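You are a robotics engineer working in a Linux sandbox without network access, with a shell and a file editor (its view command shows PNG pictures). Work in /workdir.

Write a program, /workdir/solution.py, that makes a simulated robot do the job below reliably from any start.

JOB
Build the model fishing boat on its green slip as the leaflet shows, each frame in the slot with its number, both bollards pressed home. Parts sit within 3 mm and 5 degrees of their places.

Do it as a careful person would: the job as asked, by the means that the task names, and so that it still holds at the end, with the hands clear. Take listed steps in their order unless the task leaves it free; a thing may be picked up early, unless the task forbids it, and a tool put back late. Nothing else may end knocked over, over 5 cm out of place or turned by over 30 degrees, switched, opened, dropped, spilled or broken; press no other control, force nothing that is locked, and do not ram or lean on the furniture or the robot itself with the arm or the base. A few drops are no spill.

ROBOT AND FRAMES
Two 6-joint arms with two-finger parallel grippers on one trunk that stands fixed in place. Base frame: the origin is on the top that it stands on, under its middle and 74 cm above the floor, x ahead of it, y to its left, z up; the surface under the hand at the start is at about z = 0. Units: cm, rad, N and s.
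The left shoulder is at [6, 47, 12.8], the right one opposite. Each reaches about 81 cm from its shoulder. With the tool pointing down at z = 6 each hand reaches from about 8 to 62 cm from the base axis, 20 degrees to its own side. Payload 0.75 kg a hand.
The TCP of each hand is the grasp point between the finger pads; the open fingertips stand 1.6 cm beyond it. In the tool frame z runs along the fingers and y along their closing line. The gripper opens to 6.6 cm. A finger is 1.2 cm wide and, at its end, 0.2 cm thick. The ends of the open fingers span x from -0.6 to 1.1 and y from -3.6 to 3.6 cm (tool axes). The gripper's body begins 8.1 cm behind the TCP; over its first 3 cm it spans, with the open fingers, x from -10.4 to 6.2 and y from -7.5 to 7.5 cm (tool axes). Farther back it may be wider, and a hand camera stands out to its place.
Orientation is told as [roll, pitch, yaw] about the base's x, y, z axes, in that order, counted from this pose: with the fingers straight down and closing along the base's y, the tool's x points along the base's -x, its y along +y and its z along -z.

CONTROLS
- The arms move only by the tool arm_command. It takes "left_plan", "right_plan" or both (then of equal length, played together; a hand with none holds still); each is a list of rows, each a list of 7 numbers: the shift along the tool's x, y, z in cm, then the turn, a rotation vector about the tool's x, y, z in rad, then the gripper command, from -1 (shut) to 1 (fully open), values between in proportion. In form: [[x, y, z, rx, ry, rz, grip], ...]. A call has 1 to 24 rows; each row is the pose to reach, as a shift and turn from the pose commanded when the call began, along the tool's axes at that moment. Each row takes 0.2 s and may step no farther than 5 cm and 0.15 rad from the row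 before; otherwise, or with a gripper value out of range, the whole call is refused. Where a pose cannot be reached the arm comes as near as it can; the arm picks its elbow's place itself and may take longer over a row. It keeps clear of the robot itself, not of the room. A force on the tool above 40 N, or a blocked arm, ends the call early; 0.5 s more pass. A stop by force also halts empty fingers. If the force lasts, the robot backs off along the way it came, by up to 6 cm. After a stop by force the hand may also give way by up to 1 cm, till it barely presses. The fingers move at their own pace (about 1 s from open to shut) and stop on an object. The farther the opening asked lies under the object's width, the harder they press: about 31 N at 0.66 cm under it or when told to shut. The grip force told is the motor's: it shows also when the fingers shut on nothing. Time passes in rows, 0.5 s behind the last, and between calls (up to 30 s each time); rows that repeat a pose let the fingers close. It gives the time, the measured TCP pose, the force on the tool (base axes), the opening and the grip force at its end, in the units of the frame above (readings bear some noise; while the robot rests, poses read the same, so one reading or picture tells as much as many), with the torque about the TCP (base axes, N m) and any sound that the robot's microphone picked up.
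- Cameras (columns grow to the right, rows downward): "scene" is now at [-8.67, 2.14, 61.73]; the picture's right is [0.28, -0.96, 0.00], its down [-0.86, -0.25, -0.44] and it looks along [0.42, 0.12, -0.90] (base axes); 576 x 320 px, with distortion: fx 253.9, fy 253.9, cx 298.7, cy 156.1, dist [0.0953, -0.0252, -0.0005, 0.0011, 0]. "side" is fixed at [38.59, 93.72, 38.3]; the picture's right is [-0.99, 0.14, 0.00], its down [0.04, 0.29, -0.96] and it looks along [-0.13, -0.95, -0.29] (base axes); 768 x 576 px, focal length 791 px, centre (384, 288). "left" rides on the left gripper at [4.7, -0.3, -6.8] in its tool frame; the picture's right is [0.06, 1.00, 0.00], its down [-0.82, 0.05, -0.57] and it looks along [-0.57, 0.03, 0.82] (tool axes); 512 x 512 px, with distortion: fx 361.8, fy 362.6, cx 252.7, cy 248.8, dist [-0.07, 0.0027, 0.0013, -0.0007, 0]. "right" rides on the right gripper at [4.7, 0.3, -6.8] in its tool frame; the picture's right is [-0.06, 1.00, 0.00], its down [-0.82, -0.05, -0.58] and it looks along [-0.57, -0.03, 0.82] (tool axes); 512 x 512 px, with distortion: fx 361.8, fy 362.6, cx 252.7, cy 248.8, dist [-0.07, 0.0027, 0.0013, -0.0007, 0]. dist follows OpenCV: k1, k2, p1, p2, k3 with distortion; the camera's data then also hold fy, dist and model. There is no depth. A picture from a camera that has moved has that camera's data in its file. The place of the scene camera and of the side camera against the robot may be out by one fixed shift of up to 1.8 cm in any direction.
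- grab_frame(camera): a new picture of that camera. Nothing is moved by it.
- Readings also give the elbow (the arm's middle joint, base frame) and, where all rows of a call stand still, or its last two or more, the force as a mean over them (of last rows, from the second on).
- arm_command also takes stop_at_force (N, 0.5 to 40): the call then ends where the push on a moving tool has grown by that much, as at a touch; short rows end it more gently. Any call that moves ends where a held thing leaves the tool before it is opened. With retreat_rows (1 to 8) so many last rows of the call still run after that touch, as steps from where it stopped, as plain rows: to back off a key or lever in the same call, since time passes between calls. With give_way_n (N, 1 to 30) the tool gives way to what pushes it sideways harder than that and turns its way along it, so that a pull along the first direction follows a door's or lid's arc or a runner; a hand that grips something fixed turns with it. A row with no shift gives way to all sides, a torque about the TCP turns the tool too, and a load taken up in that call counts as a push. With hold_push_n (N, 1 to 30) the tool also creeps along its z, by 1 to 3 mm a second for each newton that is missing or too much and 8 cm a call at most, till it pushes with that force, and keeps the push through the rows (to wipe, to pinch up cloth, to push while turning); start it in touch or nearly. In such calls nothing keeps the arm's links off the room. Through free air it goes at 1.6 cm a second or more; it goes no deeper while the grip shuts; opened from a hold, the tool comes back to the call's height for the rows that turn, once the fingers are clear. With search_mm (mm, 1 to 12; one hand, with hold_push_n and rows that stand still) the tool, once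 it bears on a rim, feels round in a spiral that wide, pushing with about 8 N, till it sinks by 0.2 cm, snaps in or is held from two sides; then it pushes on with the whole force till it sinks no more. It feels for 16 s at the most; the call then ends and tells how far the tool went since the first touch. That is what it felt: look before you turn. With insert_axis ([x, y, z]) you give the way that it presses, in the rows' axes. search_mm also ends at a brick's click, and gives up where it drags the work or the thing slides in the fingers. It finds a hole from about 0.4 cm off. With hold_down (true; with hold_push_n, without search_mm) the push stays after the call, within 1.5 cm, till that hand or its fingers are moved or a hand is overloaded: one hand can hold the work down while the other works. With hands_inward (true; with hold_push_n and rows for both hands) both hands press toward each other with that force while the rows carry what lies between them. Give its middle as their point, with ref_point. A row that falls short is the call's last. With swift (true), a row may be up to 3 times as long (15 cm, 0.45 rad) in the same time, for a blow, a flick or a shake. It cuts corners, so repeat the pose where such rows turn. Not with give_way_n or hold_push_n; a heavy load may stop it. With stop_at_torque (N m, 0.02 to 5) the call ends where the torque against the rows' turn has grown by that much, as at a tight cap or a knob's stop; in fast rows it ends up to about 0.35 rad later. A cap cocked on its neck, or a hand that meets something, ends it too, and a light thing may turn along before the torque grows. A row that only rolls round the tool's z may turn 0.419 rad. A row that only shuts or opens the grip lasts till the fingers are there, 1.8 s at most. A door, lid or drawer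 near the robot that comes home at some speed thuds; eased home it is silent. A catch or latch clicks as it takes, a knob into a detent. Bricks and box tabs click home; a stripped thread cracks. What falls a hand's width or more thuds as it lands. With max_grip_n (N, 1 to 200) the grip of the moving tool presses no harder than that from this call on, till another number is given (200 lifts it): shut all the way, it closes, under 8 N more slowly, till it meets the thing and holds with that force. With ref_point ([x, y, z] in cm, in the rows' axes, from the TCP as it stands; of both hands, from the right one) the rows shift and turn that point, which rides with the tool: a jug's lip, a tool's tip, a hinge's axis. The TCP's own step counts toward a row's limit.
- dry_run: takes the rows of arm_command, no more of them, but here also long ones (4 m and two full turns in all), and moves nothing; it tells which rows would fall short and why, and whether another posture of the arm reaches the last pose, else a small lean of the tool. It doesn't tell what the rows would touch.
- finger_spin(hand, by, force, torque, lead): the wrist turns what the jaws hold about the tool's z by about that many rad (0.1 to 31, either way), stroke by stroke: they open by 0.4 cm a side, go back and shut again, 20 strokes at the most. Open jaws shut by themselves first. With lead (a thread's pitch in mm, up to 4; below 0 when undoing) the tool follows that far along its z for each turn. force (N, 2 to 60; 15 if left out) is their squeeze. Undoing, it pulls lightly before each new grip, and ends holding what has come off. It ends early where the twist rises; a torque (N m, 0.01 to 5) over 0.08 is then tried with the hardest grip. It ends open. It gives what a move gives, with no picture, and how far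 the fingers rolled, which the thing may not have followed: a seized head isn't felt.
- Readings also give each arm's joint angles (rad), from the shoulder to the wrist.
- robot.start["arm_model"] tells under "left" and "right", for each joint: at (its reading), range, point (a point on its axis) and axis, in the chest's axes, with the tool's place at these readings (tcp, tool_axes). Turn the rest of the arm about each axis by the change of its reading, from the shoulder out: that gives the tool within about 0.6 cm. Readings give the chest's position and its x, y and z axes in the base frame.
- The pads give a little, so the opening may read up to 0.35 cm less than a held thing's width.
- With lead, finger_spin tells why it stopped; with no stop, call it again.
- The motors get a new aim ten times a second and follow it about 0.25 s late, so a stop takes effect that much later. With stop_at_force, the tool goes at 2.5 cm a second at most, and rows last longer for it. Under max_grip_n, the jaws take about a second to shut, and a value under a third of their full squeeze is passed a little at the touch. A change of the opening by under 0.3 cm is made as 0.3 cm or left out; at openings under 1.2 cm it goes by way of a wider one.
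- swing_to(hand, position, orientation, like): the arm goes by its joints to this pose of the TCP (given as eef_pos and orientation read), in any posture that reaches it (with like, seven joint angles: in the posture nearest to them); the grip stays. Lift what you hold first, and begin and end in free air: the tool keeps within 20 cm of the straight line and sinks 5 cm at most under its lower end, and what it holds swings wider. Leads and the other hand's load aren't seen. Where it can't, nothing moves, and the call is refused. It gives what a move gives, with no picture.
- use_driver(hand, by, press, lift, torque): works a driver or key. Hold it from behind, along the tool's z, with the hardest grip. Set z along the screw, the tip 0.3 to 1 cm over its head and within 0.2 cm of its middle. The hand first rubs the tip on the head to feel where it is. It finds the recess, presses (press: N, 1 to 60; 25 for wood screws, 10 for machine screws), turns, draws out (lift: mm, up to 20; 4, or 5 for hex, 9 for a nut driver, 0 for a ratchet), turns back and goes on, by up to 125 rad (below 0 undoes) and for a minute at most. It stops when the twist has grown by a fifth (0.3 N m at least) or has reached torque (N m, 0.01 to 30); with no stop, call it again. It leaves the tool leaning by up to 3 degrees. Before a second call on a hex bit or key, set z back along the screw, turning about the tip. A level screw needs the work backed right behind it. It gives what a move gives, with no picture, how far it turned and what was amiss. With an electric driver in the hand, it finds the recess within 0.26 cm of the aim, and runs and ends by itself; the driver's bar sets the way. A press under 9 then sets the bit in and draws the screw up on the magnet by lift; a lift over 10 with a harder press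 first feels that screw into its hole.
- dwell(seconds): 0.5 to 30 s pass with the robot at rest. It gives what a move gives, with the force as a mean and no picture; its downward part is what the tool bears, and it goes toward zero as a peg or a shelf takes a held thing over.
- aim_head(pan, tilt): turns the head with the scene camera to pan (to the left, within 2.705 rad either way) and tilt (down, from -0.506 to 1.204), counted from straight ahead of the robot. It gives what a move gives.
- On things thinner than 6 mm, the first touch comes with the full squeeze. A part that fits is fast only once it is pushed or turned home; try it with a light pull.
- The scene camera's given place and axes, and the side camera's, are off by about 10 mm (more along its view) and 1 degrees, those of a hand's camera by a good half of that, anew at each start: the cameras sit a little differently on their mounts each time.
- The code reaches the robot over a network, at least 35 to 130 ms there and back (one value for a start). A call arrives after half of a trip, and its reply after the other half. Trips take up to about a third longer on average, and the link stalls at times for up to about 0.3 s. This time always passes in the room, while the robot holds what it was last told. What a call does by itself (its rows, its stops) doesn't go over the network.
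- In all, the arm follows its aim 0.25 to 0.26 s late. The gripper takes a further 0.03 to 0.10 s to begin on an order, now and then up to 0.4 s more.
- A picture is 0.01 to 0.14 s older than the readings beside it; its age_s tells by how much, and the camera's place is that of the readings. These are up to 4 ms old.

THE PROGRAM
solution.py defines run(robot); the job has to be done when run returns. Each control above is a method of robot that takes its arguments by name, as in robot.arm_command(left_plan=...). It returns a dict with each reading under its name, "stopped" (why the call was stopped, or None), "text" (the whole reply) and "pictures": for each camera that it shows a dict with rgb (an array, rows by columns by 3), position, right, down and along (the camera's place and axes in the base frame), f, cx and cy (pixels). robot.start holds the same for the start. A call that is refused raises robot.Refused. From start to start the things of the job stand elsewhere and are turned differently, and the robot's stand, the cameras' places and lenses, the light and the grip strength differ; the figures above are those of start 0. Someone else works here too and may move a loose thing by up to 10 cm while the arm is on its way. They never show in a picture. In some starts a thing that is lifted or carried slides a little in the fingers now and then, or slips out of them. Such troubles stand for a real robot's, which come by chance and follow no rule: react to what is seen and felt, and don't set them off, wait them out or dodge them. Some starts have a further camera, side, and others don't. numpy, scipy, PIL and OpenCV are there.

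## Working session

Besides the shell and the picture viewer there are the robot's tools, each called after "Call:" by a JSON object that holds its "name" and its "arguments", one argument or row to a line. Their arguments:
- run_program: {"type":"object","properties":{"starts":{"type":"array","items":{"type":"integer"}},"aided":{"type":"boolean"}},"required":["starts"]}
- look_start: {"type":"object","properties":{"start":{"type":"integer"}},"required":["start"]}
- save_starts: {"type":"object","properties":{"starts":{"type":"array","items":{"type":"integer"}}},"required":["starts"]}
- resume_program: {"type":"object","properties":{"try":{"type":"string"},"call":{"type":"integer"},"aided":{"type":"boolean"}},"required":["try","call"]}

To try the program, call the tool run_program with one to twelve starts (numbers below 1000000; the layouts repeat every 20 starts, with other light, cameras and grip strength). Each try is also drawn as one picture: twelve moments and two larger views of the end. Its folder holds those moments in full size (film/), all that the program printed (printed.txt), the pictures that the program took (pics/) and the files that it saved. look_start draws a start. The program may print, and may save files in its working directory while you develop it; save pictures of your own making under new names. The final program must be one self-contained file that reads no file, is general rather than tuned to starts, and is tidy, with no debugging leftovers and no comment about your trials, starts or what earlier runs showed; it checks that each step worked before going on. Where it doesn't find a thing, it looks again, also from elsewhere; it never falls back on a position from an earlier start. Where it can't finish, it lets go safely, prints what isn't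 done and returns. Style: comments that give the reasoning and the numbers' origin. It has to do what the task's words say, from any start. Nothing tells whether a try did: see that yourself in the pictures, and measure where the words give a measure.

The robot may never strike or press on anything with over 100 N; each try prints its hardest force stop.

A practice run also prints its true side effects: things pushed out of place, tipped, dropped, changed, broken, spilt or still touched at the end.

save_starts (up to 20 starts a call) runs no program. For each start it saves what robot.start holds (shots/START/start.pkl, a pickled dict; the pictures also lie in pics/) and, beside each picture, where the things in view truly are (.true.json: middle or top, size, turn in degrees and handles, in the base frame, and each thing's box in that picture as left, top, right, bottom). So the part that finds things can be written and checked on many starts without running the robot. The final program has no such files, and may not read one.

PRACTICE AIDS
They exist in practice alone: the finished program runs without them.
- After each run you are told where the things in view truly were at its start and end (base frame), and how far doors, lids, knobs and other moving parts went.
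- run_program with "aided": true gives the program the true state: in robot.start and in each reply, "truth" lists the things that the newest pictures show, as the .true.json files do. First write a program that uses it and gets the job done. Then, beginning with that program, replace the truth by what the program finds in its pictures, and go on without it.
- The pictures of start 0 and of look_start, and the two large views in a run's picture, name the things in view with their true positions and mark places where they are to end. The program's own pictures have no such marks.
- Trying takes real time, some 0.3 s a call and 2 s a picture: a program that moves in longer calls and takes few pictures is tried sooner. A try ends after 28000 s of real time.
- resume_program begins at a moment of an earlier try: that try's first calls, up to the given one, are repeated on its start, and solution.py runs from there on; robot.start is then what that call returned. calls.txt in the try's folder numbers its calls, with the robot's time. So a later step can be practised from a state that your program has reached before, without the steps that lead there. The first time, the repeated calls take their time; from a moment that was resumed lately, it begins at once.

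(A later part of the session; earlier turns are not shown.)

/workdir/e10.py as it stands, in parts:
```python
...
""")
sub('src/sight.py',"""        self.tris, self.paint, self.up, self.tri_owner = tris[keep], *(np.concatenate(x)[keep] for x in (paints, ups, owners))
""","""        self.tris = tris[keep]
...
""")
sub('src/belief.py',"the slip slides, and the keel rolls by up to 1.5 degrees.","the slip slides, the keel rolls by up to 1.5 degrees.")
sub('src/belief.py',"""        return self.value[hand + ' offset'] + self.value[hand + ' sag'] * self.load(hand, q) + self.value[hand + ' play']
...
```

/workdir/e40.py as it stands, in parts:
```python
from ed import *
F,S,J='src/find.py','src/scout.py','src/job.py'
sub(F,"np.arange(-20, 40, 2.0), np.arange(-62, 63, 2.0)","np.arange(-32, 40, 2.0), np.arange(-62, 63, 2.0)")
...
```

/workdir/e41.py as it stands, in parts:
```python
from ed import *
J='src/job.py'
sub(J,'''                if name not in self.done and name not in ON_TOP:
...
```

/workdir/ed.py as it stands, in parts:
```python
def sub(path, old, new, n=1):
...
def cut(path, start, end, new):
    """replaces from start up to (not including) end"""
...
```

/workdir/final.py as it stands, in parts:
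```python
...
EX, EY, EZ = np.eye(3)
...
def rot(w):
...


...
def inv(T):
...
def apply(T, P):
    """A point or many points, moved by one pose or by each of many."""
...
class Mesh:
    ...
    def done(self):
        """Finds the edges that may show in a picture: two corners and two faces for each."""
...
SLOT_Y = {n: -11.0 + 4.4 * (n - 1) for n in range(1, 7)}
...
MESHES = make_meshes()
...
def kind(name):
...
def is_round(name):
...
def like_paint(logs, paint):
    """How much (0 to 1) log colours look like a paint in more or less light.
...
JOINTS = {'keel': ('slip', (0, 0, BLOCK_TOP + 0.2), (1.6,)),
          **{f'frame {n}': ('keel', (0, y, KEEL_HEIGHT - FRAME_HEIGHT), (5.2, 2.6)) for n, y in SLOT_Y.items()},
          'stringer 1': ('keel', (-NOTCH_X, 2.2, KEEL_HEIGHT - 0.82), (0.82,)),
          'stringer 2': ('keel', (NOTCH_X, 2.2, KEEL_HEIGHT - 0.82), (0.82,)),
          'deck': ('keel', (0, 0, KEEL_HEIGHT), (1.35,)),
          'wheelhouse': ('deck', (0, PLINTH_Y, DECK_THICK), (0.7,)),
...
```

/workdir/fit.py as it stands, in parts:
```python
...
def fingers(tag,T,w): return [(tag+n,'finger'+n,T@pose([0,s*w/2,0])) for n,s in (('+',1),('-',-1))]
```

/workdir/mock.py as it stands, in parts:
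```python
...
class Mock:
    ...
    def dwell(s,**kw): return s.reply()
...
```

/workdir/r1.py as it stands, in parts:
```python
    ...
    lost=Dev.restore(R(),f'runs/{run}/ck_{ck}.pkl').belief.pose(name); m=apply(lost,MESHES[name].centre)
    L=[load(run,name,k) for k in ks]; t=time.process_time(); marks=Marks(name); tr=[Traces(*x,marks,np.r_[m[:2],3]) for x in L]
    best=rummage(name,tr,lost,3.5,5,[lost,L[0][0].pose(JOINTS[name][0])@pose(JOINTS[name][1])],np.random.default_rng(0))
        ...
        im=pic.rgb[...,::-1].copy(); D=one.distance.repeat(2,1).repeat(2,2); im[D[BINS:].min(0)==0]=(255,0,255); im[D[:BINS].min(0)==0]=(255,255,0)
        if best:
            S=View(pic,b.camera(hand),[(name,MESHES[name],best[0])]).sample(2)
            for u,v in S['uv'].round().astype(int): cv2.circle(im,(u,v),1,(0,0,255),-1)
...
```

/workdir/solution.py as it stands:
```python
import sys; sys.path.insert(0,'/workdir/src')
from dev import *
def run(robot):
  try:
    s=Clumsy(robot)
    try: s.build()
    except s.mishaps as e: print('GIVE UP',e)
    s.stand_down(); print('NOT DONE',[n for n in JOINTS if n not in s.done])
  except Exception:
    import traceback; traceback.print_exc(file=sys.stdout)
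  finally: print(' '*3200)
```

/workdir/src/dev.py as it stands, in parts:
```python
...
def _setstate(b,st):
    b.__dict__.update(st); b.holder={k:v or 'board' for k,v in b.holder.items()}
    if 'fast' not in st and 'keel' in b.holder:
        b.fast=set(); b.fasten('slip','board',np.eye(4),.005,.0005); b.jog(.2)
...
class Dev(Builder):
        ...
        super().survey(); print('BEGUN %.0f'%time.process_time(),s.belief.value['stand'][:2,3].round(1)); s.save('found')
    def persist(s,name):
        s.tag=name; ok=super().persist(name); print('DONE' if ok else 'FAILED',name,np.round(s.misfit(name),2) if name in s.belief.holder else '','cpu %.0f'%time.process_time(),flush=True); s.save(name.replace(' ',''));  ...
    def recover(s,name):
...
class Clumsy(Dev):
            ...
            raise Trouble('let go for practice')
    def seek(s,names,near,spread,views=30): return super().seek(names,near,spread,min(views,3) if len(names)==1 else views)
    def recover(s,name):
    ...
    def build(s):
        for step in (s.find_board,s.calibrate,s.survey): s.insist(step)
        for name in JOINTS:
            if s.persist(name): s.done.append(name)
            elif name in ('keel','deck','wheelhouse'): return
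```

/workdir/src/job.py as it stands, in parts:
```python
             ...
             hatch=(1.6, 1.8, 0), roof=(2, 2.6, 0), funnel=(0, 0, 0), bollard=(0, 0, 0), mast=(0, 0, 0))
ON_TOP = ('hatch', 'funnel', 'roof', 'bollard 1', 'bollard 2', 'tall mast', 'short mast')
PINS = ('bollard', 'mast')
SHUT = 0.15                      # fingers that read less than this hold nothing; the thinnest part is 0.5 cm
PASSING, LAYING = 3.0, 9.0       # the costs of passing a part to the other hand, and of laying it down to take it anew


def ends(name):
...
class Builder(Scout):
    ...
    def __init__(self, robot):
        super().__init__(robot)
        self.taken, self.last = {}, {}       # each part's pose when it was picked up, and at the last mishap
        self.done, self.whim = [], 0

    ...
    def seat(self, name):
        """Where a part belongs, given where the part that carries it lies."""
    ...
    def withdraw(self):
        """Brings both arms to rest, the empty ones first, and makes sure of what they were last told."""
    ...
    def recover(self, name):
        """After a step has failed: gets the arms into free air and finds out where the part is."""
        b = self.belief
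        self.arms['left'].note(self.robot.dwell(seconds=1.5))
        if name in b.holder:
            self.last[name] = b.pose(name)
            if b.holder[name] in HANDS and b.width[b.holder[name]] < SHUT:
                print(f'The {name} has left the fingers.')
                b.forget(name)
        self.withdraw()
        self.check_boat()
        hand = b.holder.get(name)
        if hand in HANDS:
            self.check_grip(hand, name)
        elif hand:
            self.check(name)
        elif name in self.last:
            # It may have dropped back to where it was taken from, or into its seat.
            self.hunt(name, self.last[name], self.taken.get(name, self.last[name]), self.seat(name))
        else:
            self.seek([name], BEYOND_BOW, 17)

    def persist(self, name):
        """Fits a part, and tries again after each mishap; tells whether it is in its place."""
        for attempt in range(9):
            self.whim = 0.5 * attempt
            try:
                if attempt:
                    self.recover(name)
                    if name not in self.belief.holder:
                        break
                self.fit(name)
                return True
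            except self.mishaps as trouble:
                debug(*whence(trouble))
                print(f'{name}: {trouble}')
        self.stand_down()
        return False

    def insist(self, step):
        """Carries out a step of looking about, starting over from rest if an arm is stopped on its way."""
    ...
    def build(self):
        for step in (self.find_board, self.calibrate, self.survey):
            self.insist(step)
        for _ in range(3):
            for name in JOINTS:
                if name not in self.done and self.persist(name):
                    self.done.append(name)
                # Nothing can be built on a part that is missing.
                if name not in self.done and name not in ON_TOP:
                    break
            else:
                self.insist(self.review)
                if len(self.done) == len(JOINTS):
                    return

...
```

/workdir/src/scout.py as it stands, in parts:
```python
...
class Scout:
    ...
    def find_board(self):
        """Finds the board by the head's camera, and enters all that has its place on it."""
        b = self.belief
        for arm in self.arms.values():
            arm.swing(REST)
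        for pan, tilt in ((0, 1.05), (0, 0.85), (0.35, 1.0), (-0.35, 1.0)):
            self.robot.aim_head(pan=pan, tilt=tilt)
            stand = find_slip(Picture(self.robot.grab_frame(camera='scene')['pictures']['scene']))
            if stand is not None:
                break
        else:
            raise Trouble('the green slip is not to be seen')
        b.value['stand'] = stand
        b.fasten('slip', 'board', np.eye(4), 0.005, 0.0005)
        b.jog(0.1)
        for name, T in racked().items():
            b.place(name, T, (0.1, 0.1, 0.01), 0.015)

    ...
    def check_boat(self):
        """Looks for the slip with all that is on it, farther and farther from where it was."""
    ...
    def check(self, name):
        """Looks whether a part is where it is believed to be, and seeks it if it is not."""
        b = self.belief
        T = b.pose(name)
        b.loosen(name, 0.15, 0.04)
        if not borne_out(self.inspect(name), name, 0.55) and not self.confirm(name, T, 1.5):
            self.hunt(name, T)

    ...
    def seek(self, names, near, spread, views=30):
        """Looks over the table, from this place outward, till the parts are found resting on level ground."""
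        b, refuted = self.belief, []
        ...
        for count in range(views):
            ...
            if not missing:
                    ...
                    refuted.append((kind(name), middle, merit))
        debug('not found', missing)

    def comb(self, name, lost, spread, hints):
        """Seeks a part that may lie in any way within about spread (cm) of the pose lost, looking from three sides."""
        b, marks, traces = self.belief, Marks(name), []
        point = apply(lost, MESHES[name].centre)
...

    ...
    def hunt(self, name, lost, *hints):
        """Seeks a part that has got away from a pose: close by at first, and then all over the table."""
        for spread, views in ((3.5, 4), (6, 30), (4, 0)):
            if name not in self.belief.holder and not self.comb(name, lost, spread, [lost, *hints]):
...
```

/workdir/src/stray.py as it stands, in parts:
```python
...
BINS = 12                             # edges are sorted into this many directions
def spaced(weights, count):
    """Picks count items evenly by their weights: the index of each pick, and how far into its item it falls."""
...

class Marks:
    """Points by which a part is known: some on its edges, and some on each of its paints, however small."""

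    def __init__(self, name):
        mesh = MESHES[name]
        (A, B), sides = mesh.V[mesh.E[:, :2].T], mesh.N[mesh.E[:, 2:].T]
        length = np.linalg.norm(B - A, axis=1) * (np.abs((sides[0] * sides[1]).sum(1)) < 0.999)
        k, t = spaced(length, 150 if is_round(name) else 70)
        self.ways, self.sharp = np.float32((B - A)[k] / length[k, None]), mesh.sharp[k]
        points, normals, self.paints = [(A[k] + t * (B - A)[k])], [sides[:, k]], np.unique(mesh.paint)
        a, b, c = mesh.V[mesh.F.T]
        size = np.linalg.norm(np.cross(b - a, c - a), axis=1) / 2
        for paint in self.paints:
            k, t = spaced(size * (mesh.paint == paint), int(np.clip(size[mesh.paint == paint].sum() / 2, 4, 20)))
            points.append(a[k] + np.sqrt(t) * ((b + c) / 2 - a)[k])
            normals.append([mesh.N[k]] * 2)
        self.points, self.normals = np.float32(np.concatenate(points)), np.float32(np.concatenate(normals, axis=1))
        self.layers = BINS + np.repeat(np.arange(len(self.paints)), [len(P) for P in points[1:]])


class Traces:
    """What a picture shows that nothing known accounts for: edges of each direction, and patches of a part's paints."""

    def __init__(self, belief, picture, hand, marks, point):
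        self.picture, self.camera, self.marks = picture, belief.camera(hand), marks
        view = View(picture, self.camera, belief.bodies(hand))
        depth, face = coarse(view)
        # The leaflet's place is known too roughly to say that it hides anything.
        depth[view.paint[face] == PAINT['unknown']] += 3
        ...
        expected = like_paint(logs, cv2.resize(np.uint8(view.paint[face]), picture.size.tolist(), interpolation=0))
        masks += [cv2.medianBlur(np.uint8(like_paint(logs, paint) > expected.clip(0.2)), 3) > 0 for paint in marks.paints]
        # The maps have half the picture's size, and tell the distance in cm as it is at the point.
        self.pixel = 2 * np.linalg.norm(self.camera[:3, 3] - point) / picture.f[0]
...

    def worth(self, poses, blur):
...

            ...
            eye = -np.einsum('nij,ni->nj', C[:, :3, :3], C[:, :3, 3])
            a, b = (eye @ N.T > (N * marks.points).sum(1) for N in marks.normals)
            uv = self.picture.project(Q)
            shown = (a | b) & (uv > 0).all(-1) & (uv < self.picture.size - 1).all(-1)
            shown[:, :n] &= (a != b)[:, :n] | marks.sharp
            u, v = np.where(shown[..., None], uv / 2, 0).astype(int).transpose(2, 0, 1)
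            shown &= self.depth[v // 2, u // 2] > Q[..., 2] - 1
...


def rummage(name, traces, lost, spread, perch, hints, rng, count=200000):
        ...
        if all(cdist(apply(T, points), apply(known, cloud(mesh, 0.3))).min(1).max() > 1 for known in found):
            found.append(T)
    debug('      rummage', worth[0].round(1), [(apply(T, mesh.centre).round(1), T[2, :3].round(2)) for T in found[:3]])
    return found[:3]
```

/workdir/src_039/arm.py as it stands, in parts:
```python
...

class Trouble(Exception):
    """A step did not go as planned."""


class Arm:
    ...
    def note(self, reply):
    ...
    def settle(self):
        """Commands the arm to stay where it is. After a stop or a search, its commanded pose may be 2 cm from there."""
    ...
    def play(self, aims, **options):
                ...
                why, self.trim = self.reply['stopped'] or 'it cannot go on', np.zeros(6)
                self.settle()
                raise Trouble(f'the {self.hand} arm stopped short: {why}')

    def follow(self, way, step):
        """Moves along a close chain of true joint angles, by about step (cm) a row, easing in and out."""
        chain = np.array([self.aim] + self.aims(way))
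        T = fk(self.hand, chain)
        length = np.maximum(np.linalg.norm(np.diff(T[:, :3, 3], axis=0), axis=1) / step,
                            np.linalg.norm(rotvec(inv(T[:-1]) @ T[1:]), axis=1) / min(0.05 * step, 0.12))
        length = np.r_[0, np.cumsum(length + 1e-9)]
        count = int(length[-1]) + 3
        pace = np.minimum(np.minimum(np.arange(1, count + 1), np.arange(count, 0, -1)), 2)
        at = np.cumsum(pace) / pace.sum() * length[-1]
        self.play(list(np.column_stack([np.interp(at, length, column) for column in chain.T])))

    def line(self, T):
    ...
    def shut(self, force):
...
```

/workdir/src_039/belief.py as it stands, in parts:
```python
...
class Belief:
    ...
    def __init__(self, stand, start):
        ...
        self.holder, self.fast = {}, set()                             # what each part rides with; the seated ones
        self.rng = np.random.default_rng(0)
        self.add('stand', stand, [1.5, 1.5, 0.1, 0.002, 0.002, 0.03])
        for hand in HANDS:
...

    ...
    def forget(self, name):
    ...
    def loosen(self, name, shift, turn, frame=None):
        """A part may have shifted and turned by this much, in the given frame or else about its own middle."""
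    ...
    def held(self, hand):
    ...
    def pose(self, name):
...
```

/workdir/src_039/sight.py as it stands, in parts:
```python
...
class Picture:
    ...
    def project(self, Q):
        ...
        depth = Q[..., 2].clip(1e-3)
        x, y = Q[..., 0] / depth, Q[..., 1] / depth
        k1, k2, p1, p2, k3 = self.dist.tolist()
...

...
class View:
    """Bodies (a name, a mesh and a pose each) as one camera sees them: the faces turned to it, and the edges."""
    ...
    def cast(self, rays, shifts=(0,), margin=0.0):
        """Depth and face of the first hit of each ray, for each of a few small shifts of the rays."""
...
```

View /workdir/v/b.png

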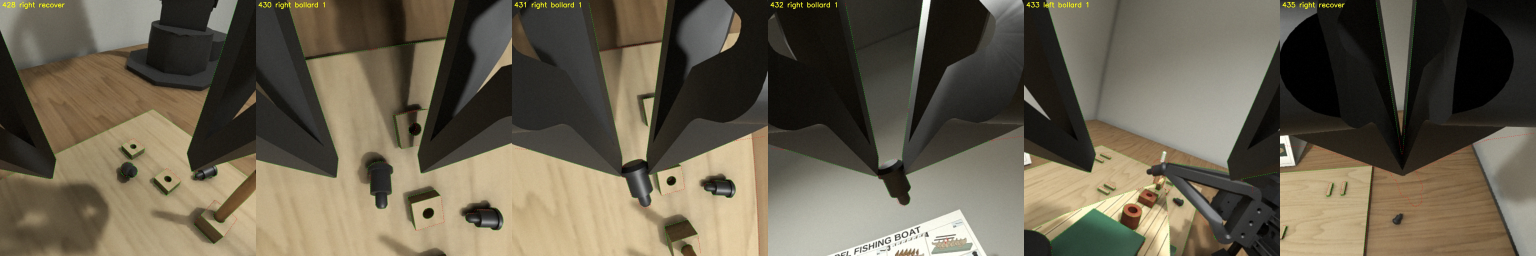

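View /workdir/v/a.png

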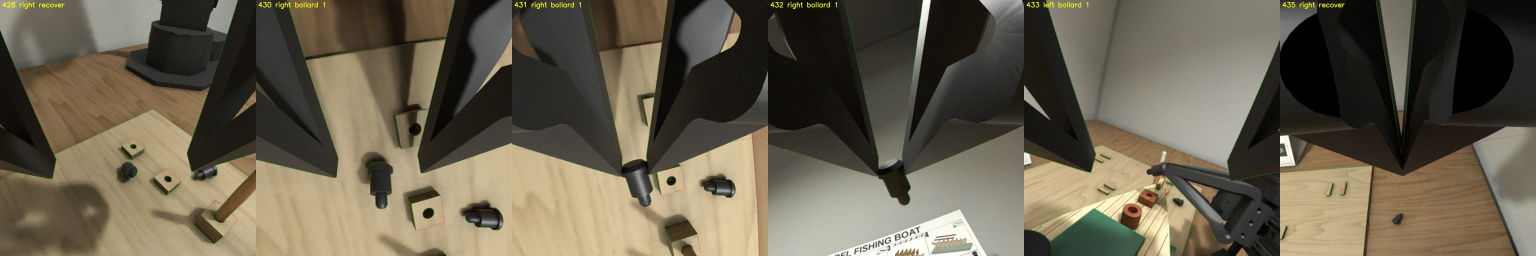

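```bash
cd /workdir && python - <<'EOF'
from ed import *
sub('src/sight.py',"x, y = Q[..., 0] / depth, Q[..., 1] / depth","x, y = (Q[..., 0] / depth).clip(-9, 9), (Q[..., 1] / depth).clip(-9, 9)")
F='src/stray.py'
cut(F,'class Marks:','class Traces:','''class Marks:
    """Points by which a part is known: some on its edges, and some on each of its paints, however small."""

    def __init__(self, name, picture):
        mesh = self.mesh = MESHES[name]
        (A, B), sides = mesh.V[mesh.E[:, :2].T], mesh.N[mesh.E[:, 2:].T]
        length = np.linalg.norm(B - A, axis=1) * (np.abs((sides[0] * sides[1]).sum(1)) < 0.999)
        k, t = spaced(length, 150 if is_round(name) else 70)
        self.ways, self.sides = np.float32((B - A)[k] / length[k, None]), np.float32(sides[:, k])
        points, self.sharp, self.paints = [A[k] + t * (B - A)[k]], mesh.sharp[k], np.unique(mesh.paint)
        a, b, c = mesh.V[mesh.F.T]
        size = np.linalg.norm(np.cross(b - a, c - a), axis=1) / 2
        for paint in self.paints:
            k, t = spaced(size * (mesh.paint == paint), int(np.clip(size[mesh.paint == paint].sum() / 2, 4, 20)))
            points.append(a[k] + np.sqrt(t) * ((b + c) / 2 - a)[k])
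        self.points = np.float32(np.concatenate(points))
        self.layers = BINS + np.repeat(np.arange(len(self.paints)), [len(P) for P in points[1:]])
        # Which of the points the part does not hide itself, from each of many directions along a spiral.
        tilt, turn = np.arccos(np.linspace(-0.995, 0.995, 200)), 2.4 * np.arange(200)
        facing = Rot.from_euler('ZY', np.column_stack([turn, tilt])).as_matrix()
        self.sights, self.bare = np.float32(-facing[:, :, 2]), np.zeros((200, len(self.points)), bool)
        for R, bare in zip(facing, self.bare):
            camera = pose(mesh.centre - 100 * R[:, 2], R)
            Q = apply(inv(camera), self.points)
            bare[:] = View(picture, camera, [(name, mesh, np.eye(4))]).cast(Q / Q[:, 2:])[0][0] > Q[:, 2] - 0.15


''')
sub(F,'''            a, b = (eye @ N.T > (N * marks.points).sum(1) for N in marks.normals)
''','''            a, b = (eye @ N.T > (N * marks.points[:n]).sum(1) for N in marks.sides)
''')
sub(F,'''            shown = (a | b) & (uv > 0).all(-1) & (uv < self.picture.size - 1).all(-1)
            shown[:, :n] &= (a != b)[:, :n] | marks.sharp
''','''            shown = marks.bare[(np.float32(eye - marks.mesh.centre) @ marks.sights.T).argmax(1)]
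            shown &= (uv > 0).all(-1) & (uv < self.picture.size - 1).all(-1)
            shown[:, :n] &= (a != b) | (a & b & marks.sharp)
''')
sub(F,'''        masks += [cv2.medianBlur(np.uint8(like_paint(logs, paint) > expected.clip(0.2)), 3) > 0 for paint in marks.paints]
''','''        masks += [cv2.medianBlur(np.uint8(like_paint(logs, p) > expected.clip(0.2)), 3) > 0 for p in marks.paints]
''')
sub(F,'''            found.append(T)
''','''            found.append(T)
    if kind(name) == 'stringer':
        # It is square, so whichever side is up counts as its top.
        rolls = [pose(mesh.centre, rot(EY * k * np.pi / 2)) @ pose(-mesh.centre) for k in range(4)]
        found = [max(T @ rolls, key=lambda rolled: rolled[2, 2]) for T in found]
''')
F='src/scout.py'
sub(F,"Marks(name), []","Marks(name, self.lens['left']), []")
sub(F,"        debug('not found', missing)\n","")
sub(F,'''        for spread, views in ((3.5, 4), (6, 30), (4, 0)):''','''        self.belief.last[name] = lost
        for spread, views in ((3.5, 4), (6, 30), (4, 0)):''')
sub('r1.py',"Marks(name)","Marks(name,L[0][1])")
sub('r1.py',"        if best:\n","        if best and 0:\n")
F='src/belief.py'
sub(F,'''        self.rng = np.random.default_rng(0)
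''','''        self.last = {}                                                 # each part's pose at its last mishap
        self.rng = np.random.default_rng(0)
''')
F='src/arm.py'
sub(F,'''

class Trouble''','''SHUT = 0.15                      # fingers that read less than this hold nothing; the thinnest part is 0.5 cm


class Trouble''')
sub(F,'''                self.settle()
                raise Trouble(f'the {self.hand} arm stopped short: {why}')
''','''                self.settle()
                self.check_load()
                raise Trouble(f'the {self.hand} arm stopped short: {why}')

    def check_load(self):
        """Enters the loss of a held part. Fingers that have lost it take about a second to shut."""
        b = self.belief
        name = b.held(self.hand)
        if name:
            b.last[name] = b.pose(name)
            self.note(self.robot.dwell(seconds=1.5))
            if b.width[self.hand] < SHUT:
                print(f'The {name} has left the fingers.')
                b.forget(name)
''')
F='src/job.py'
sub(F,'''SHUT = 0.15                      # fingers that read less than this hold nothing; the thinnest part is 0.5 cm
''','')
sub(F,'''ON_TOP = (''','''STEPS = (['keel'], [f'frame {n}' for n in SLOT_Y], ['stringer 1', 'stringer 2'], ['deck'], ['wheelhouse', 'hatch'],
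         ['funnel', 'roof'], ['bollard 1', 'bollard 2'], ['tall mast', 'short mast'])       # as in the leaflet
ON_TOP = (''')
sub(F,'''        self.taken, self.last = {}, {}       # each part's pose when it was picked up, and at the last mishap
''','''        self.taken = {}                      # each part's pose when it was picked up
''')
cut(F,"        self.arms['left'].note(self.robot.dwell(seconds=1.5))","        self.withdraw()\n        self.check_boat()",'''        for arm in self.arms.values():
            arm.check_load()
''')
cut(F,"        elif name in self.last:","        else:\n            self.seek([name]",'''        elif name in b.last:
            # It may have dropped back to where it was taken from, or into its seat.
            self.hunt(name, b.last[name], self.taken.get(name, b.last[name]), self.seat(name))
''')
sub(F,'''    def persist(self, name):
''','''    def persist(self, name, attempts):
''')
sub(F,"for attempt in range(9):","for attempt in range(attempts):")
cut(F,"            for name in JOINTS:\n                if name not in self.done and self.persist","            else:\n                self.insist(self.review)",'''            for step in STEPS:
                # A part that fails gets a second turn after the others of its step, which may have been in its way.
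                for attempts in (5, 9):
                    for name in step:
                        if name not in self.done and self.persist(name, attempts):
                            self.done.append(name)
                # Nothing can be built on a part that is missing.
                if set(step) - {*self.done, *ON_TOP}:
                    break
''')
sub(F,'''        for step in (self.find_board, self.calibrate, self.survey):
            self.insist(step)
''','''        for task in (self.find_board, self.calibrate, self.survey):
            self.insist(task)
''')
F='src/dev.py'
sub(F,"def persist(s,name):\n        s.tag=name; ok=super().persist(name)","def persist(s,name,attempts=9):\n        s.tag=name; ok=super().persist(name,attempts)")
sub(F,"b.__dict__.update(st);","b.last={}; b.__dict__.update(st);")
cut(F,"    def seek(s,names","",'''    def seek(s,names,near,spread,views=30): return super().seek(names,near,spread,min(views,8) if len(names)==1 else views)
''')
F='src/scout.py'
sub(F,'''        T = b.pose(name)
        b.loosen(name, 0.15, 0.04)''','''        T = b.last[name] = b.pose(name)
        b.loosen(name, 0.15, 0.04)''')
sub(F,'''        self.belief.last[name] = lost
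''','')
EOF
python build.py; grep -n "self.last" src/*.py; python r1.py 0,1,2,3,5 v/b.png & python r1.py 4,6,7,8,9; wait
```

```text
2817 lines; too long: []
undefined set() unused set()
src/belief.py:32:        self.last = {}                                                 # each part's pose at its last mishap
      rummage 51.1 [(array([11.1, 29.7,  3.9]), array([-0.71, -0.  ,  0.7 ]))]
frame 2 [66, 67, 71] 10 s truth (11.2, 29.6, 3.8) lost [11.1 31.9 11.1]
      rummage 45.1 [(array([11.1, 29.7,  4. ]), array([-0.71,  0.01,  0.71]))]
frame 2 [68, 70, 74] 10 s truth (11.2, 29.6, 3.8) lost [11.1 31.9 11.1]
      rummage 47.2 [(array([20.4, 34.6,  2.9]), array([0.01, 0.73, 0.69]))]
frame 3 [79, 82, 84] 10 s truth (20.4, 34.7, 2.9) lost [22.1 34.6 10.4]
      rummage 43.7 [(array([20.4, 34.6,  3. ]), array([-0.02, -0.74,  0.67]))]
frame 3 [80, 81, 83] 10 s truth (20.4, 34.7, 2.9) lost [22.1 34.6 10.4]
      rummage 37.0 [(array([ 0.4, 38.6,  3.7]), array([0.78, 0.  , 0.63]))]
frame 6 [143, 144, 147] 10 s truth (0.3, 38.6, 3.6) lost [ 0.2 36.2 10.2]
      rummage 34.4 [(array([21.4, -0.4,  5.4]), array([0.  , 0.02, 1.  ]))]
keel [25, 27, 28] 12 s truth (21.4, -0.5, 5.4) lost [21.6 -0.7 11.6]
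      rummage 40.8 [(array([23.4,  0.1,  5.4]), array([-0.03, -0.  ,  1.  ]))]
keel [25, 26, 27] 12 s truth (23.4, 0.2, 5.4) lost [23.4  0.1  8.5]
      rummage 41.5 [(array([27.1, -2.2,  3.9]), array([-0.95, -0.  ,  0.32]))]
keel [27, 28, 29] 12 s truth (27.5, -2.6, 3.8) lost [23.  -2.3 10.1]
      rummage 39.2 [(array([27. , -2.3,  3.9]), array([-0.93, -0.  ,  0.36]))]
keel [36, 37, 38] 13 s truth (27.5, -2.6, 3.8) lost [23.  -2.3 10.1]
      rummage 46.0 [(array([ 19.9, -21.7,   3.1]), array([-0.06, -0.03,  1.  ]))]
wheelhouse [279, 280, 281] 11 s truth (19.9, -21.6, 3) lost [ 19.8 -22.    9.5]
```

```bash
cd /workdir && python build.py && cp final.py solution.py && python -c "import solution" && rm -rf src_044 && cp -r src src_044 && cp final.py final_044.py && rm -rf runs/043*/pics runs/043*/o/*.jpg runs/042*/o/*.jpg && du -sh /workdir
```

```text
2817 lines; too long: []
undefined set() unused set()
1.5G	/workdir
```

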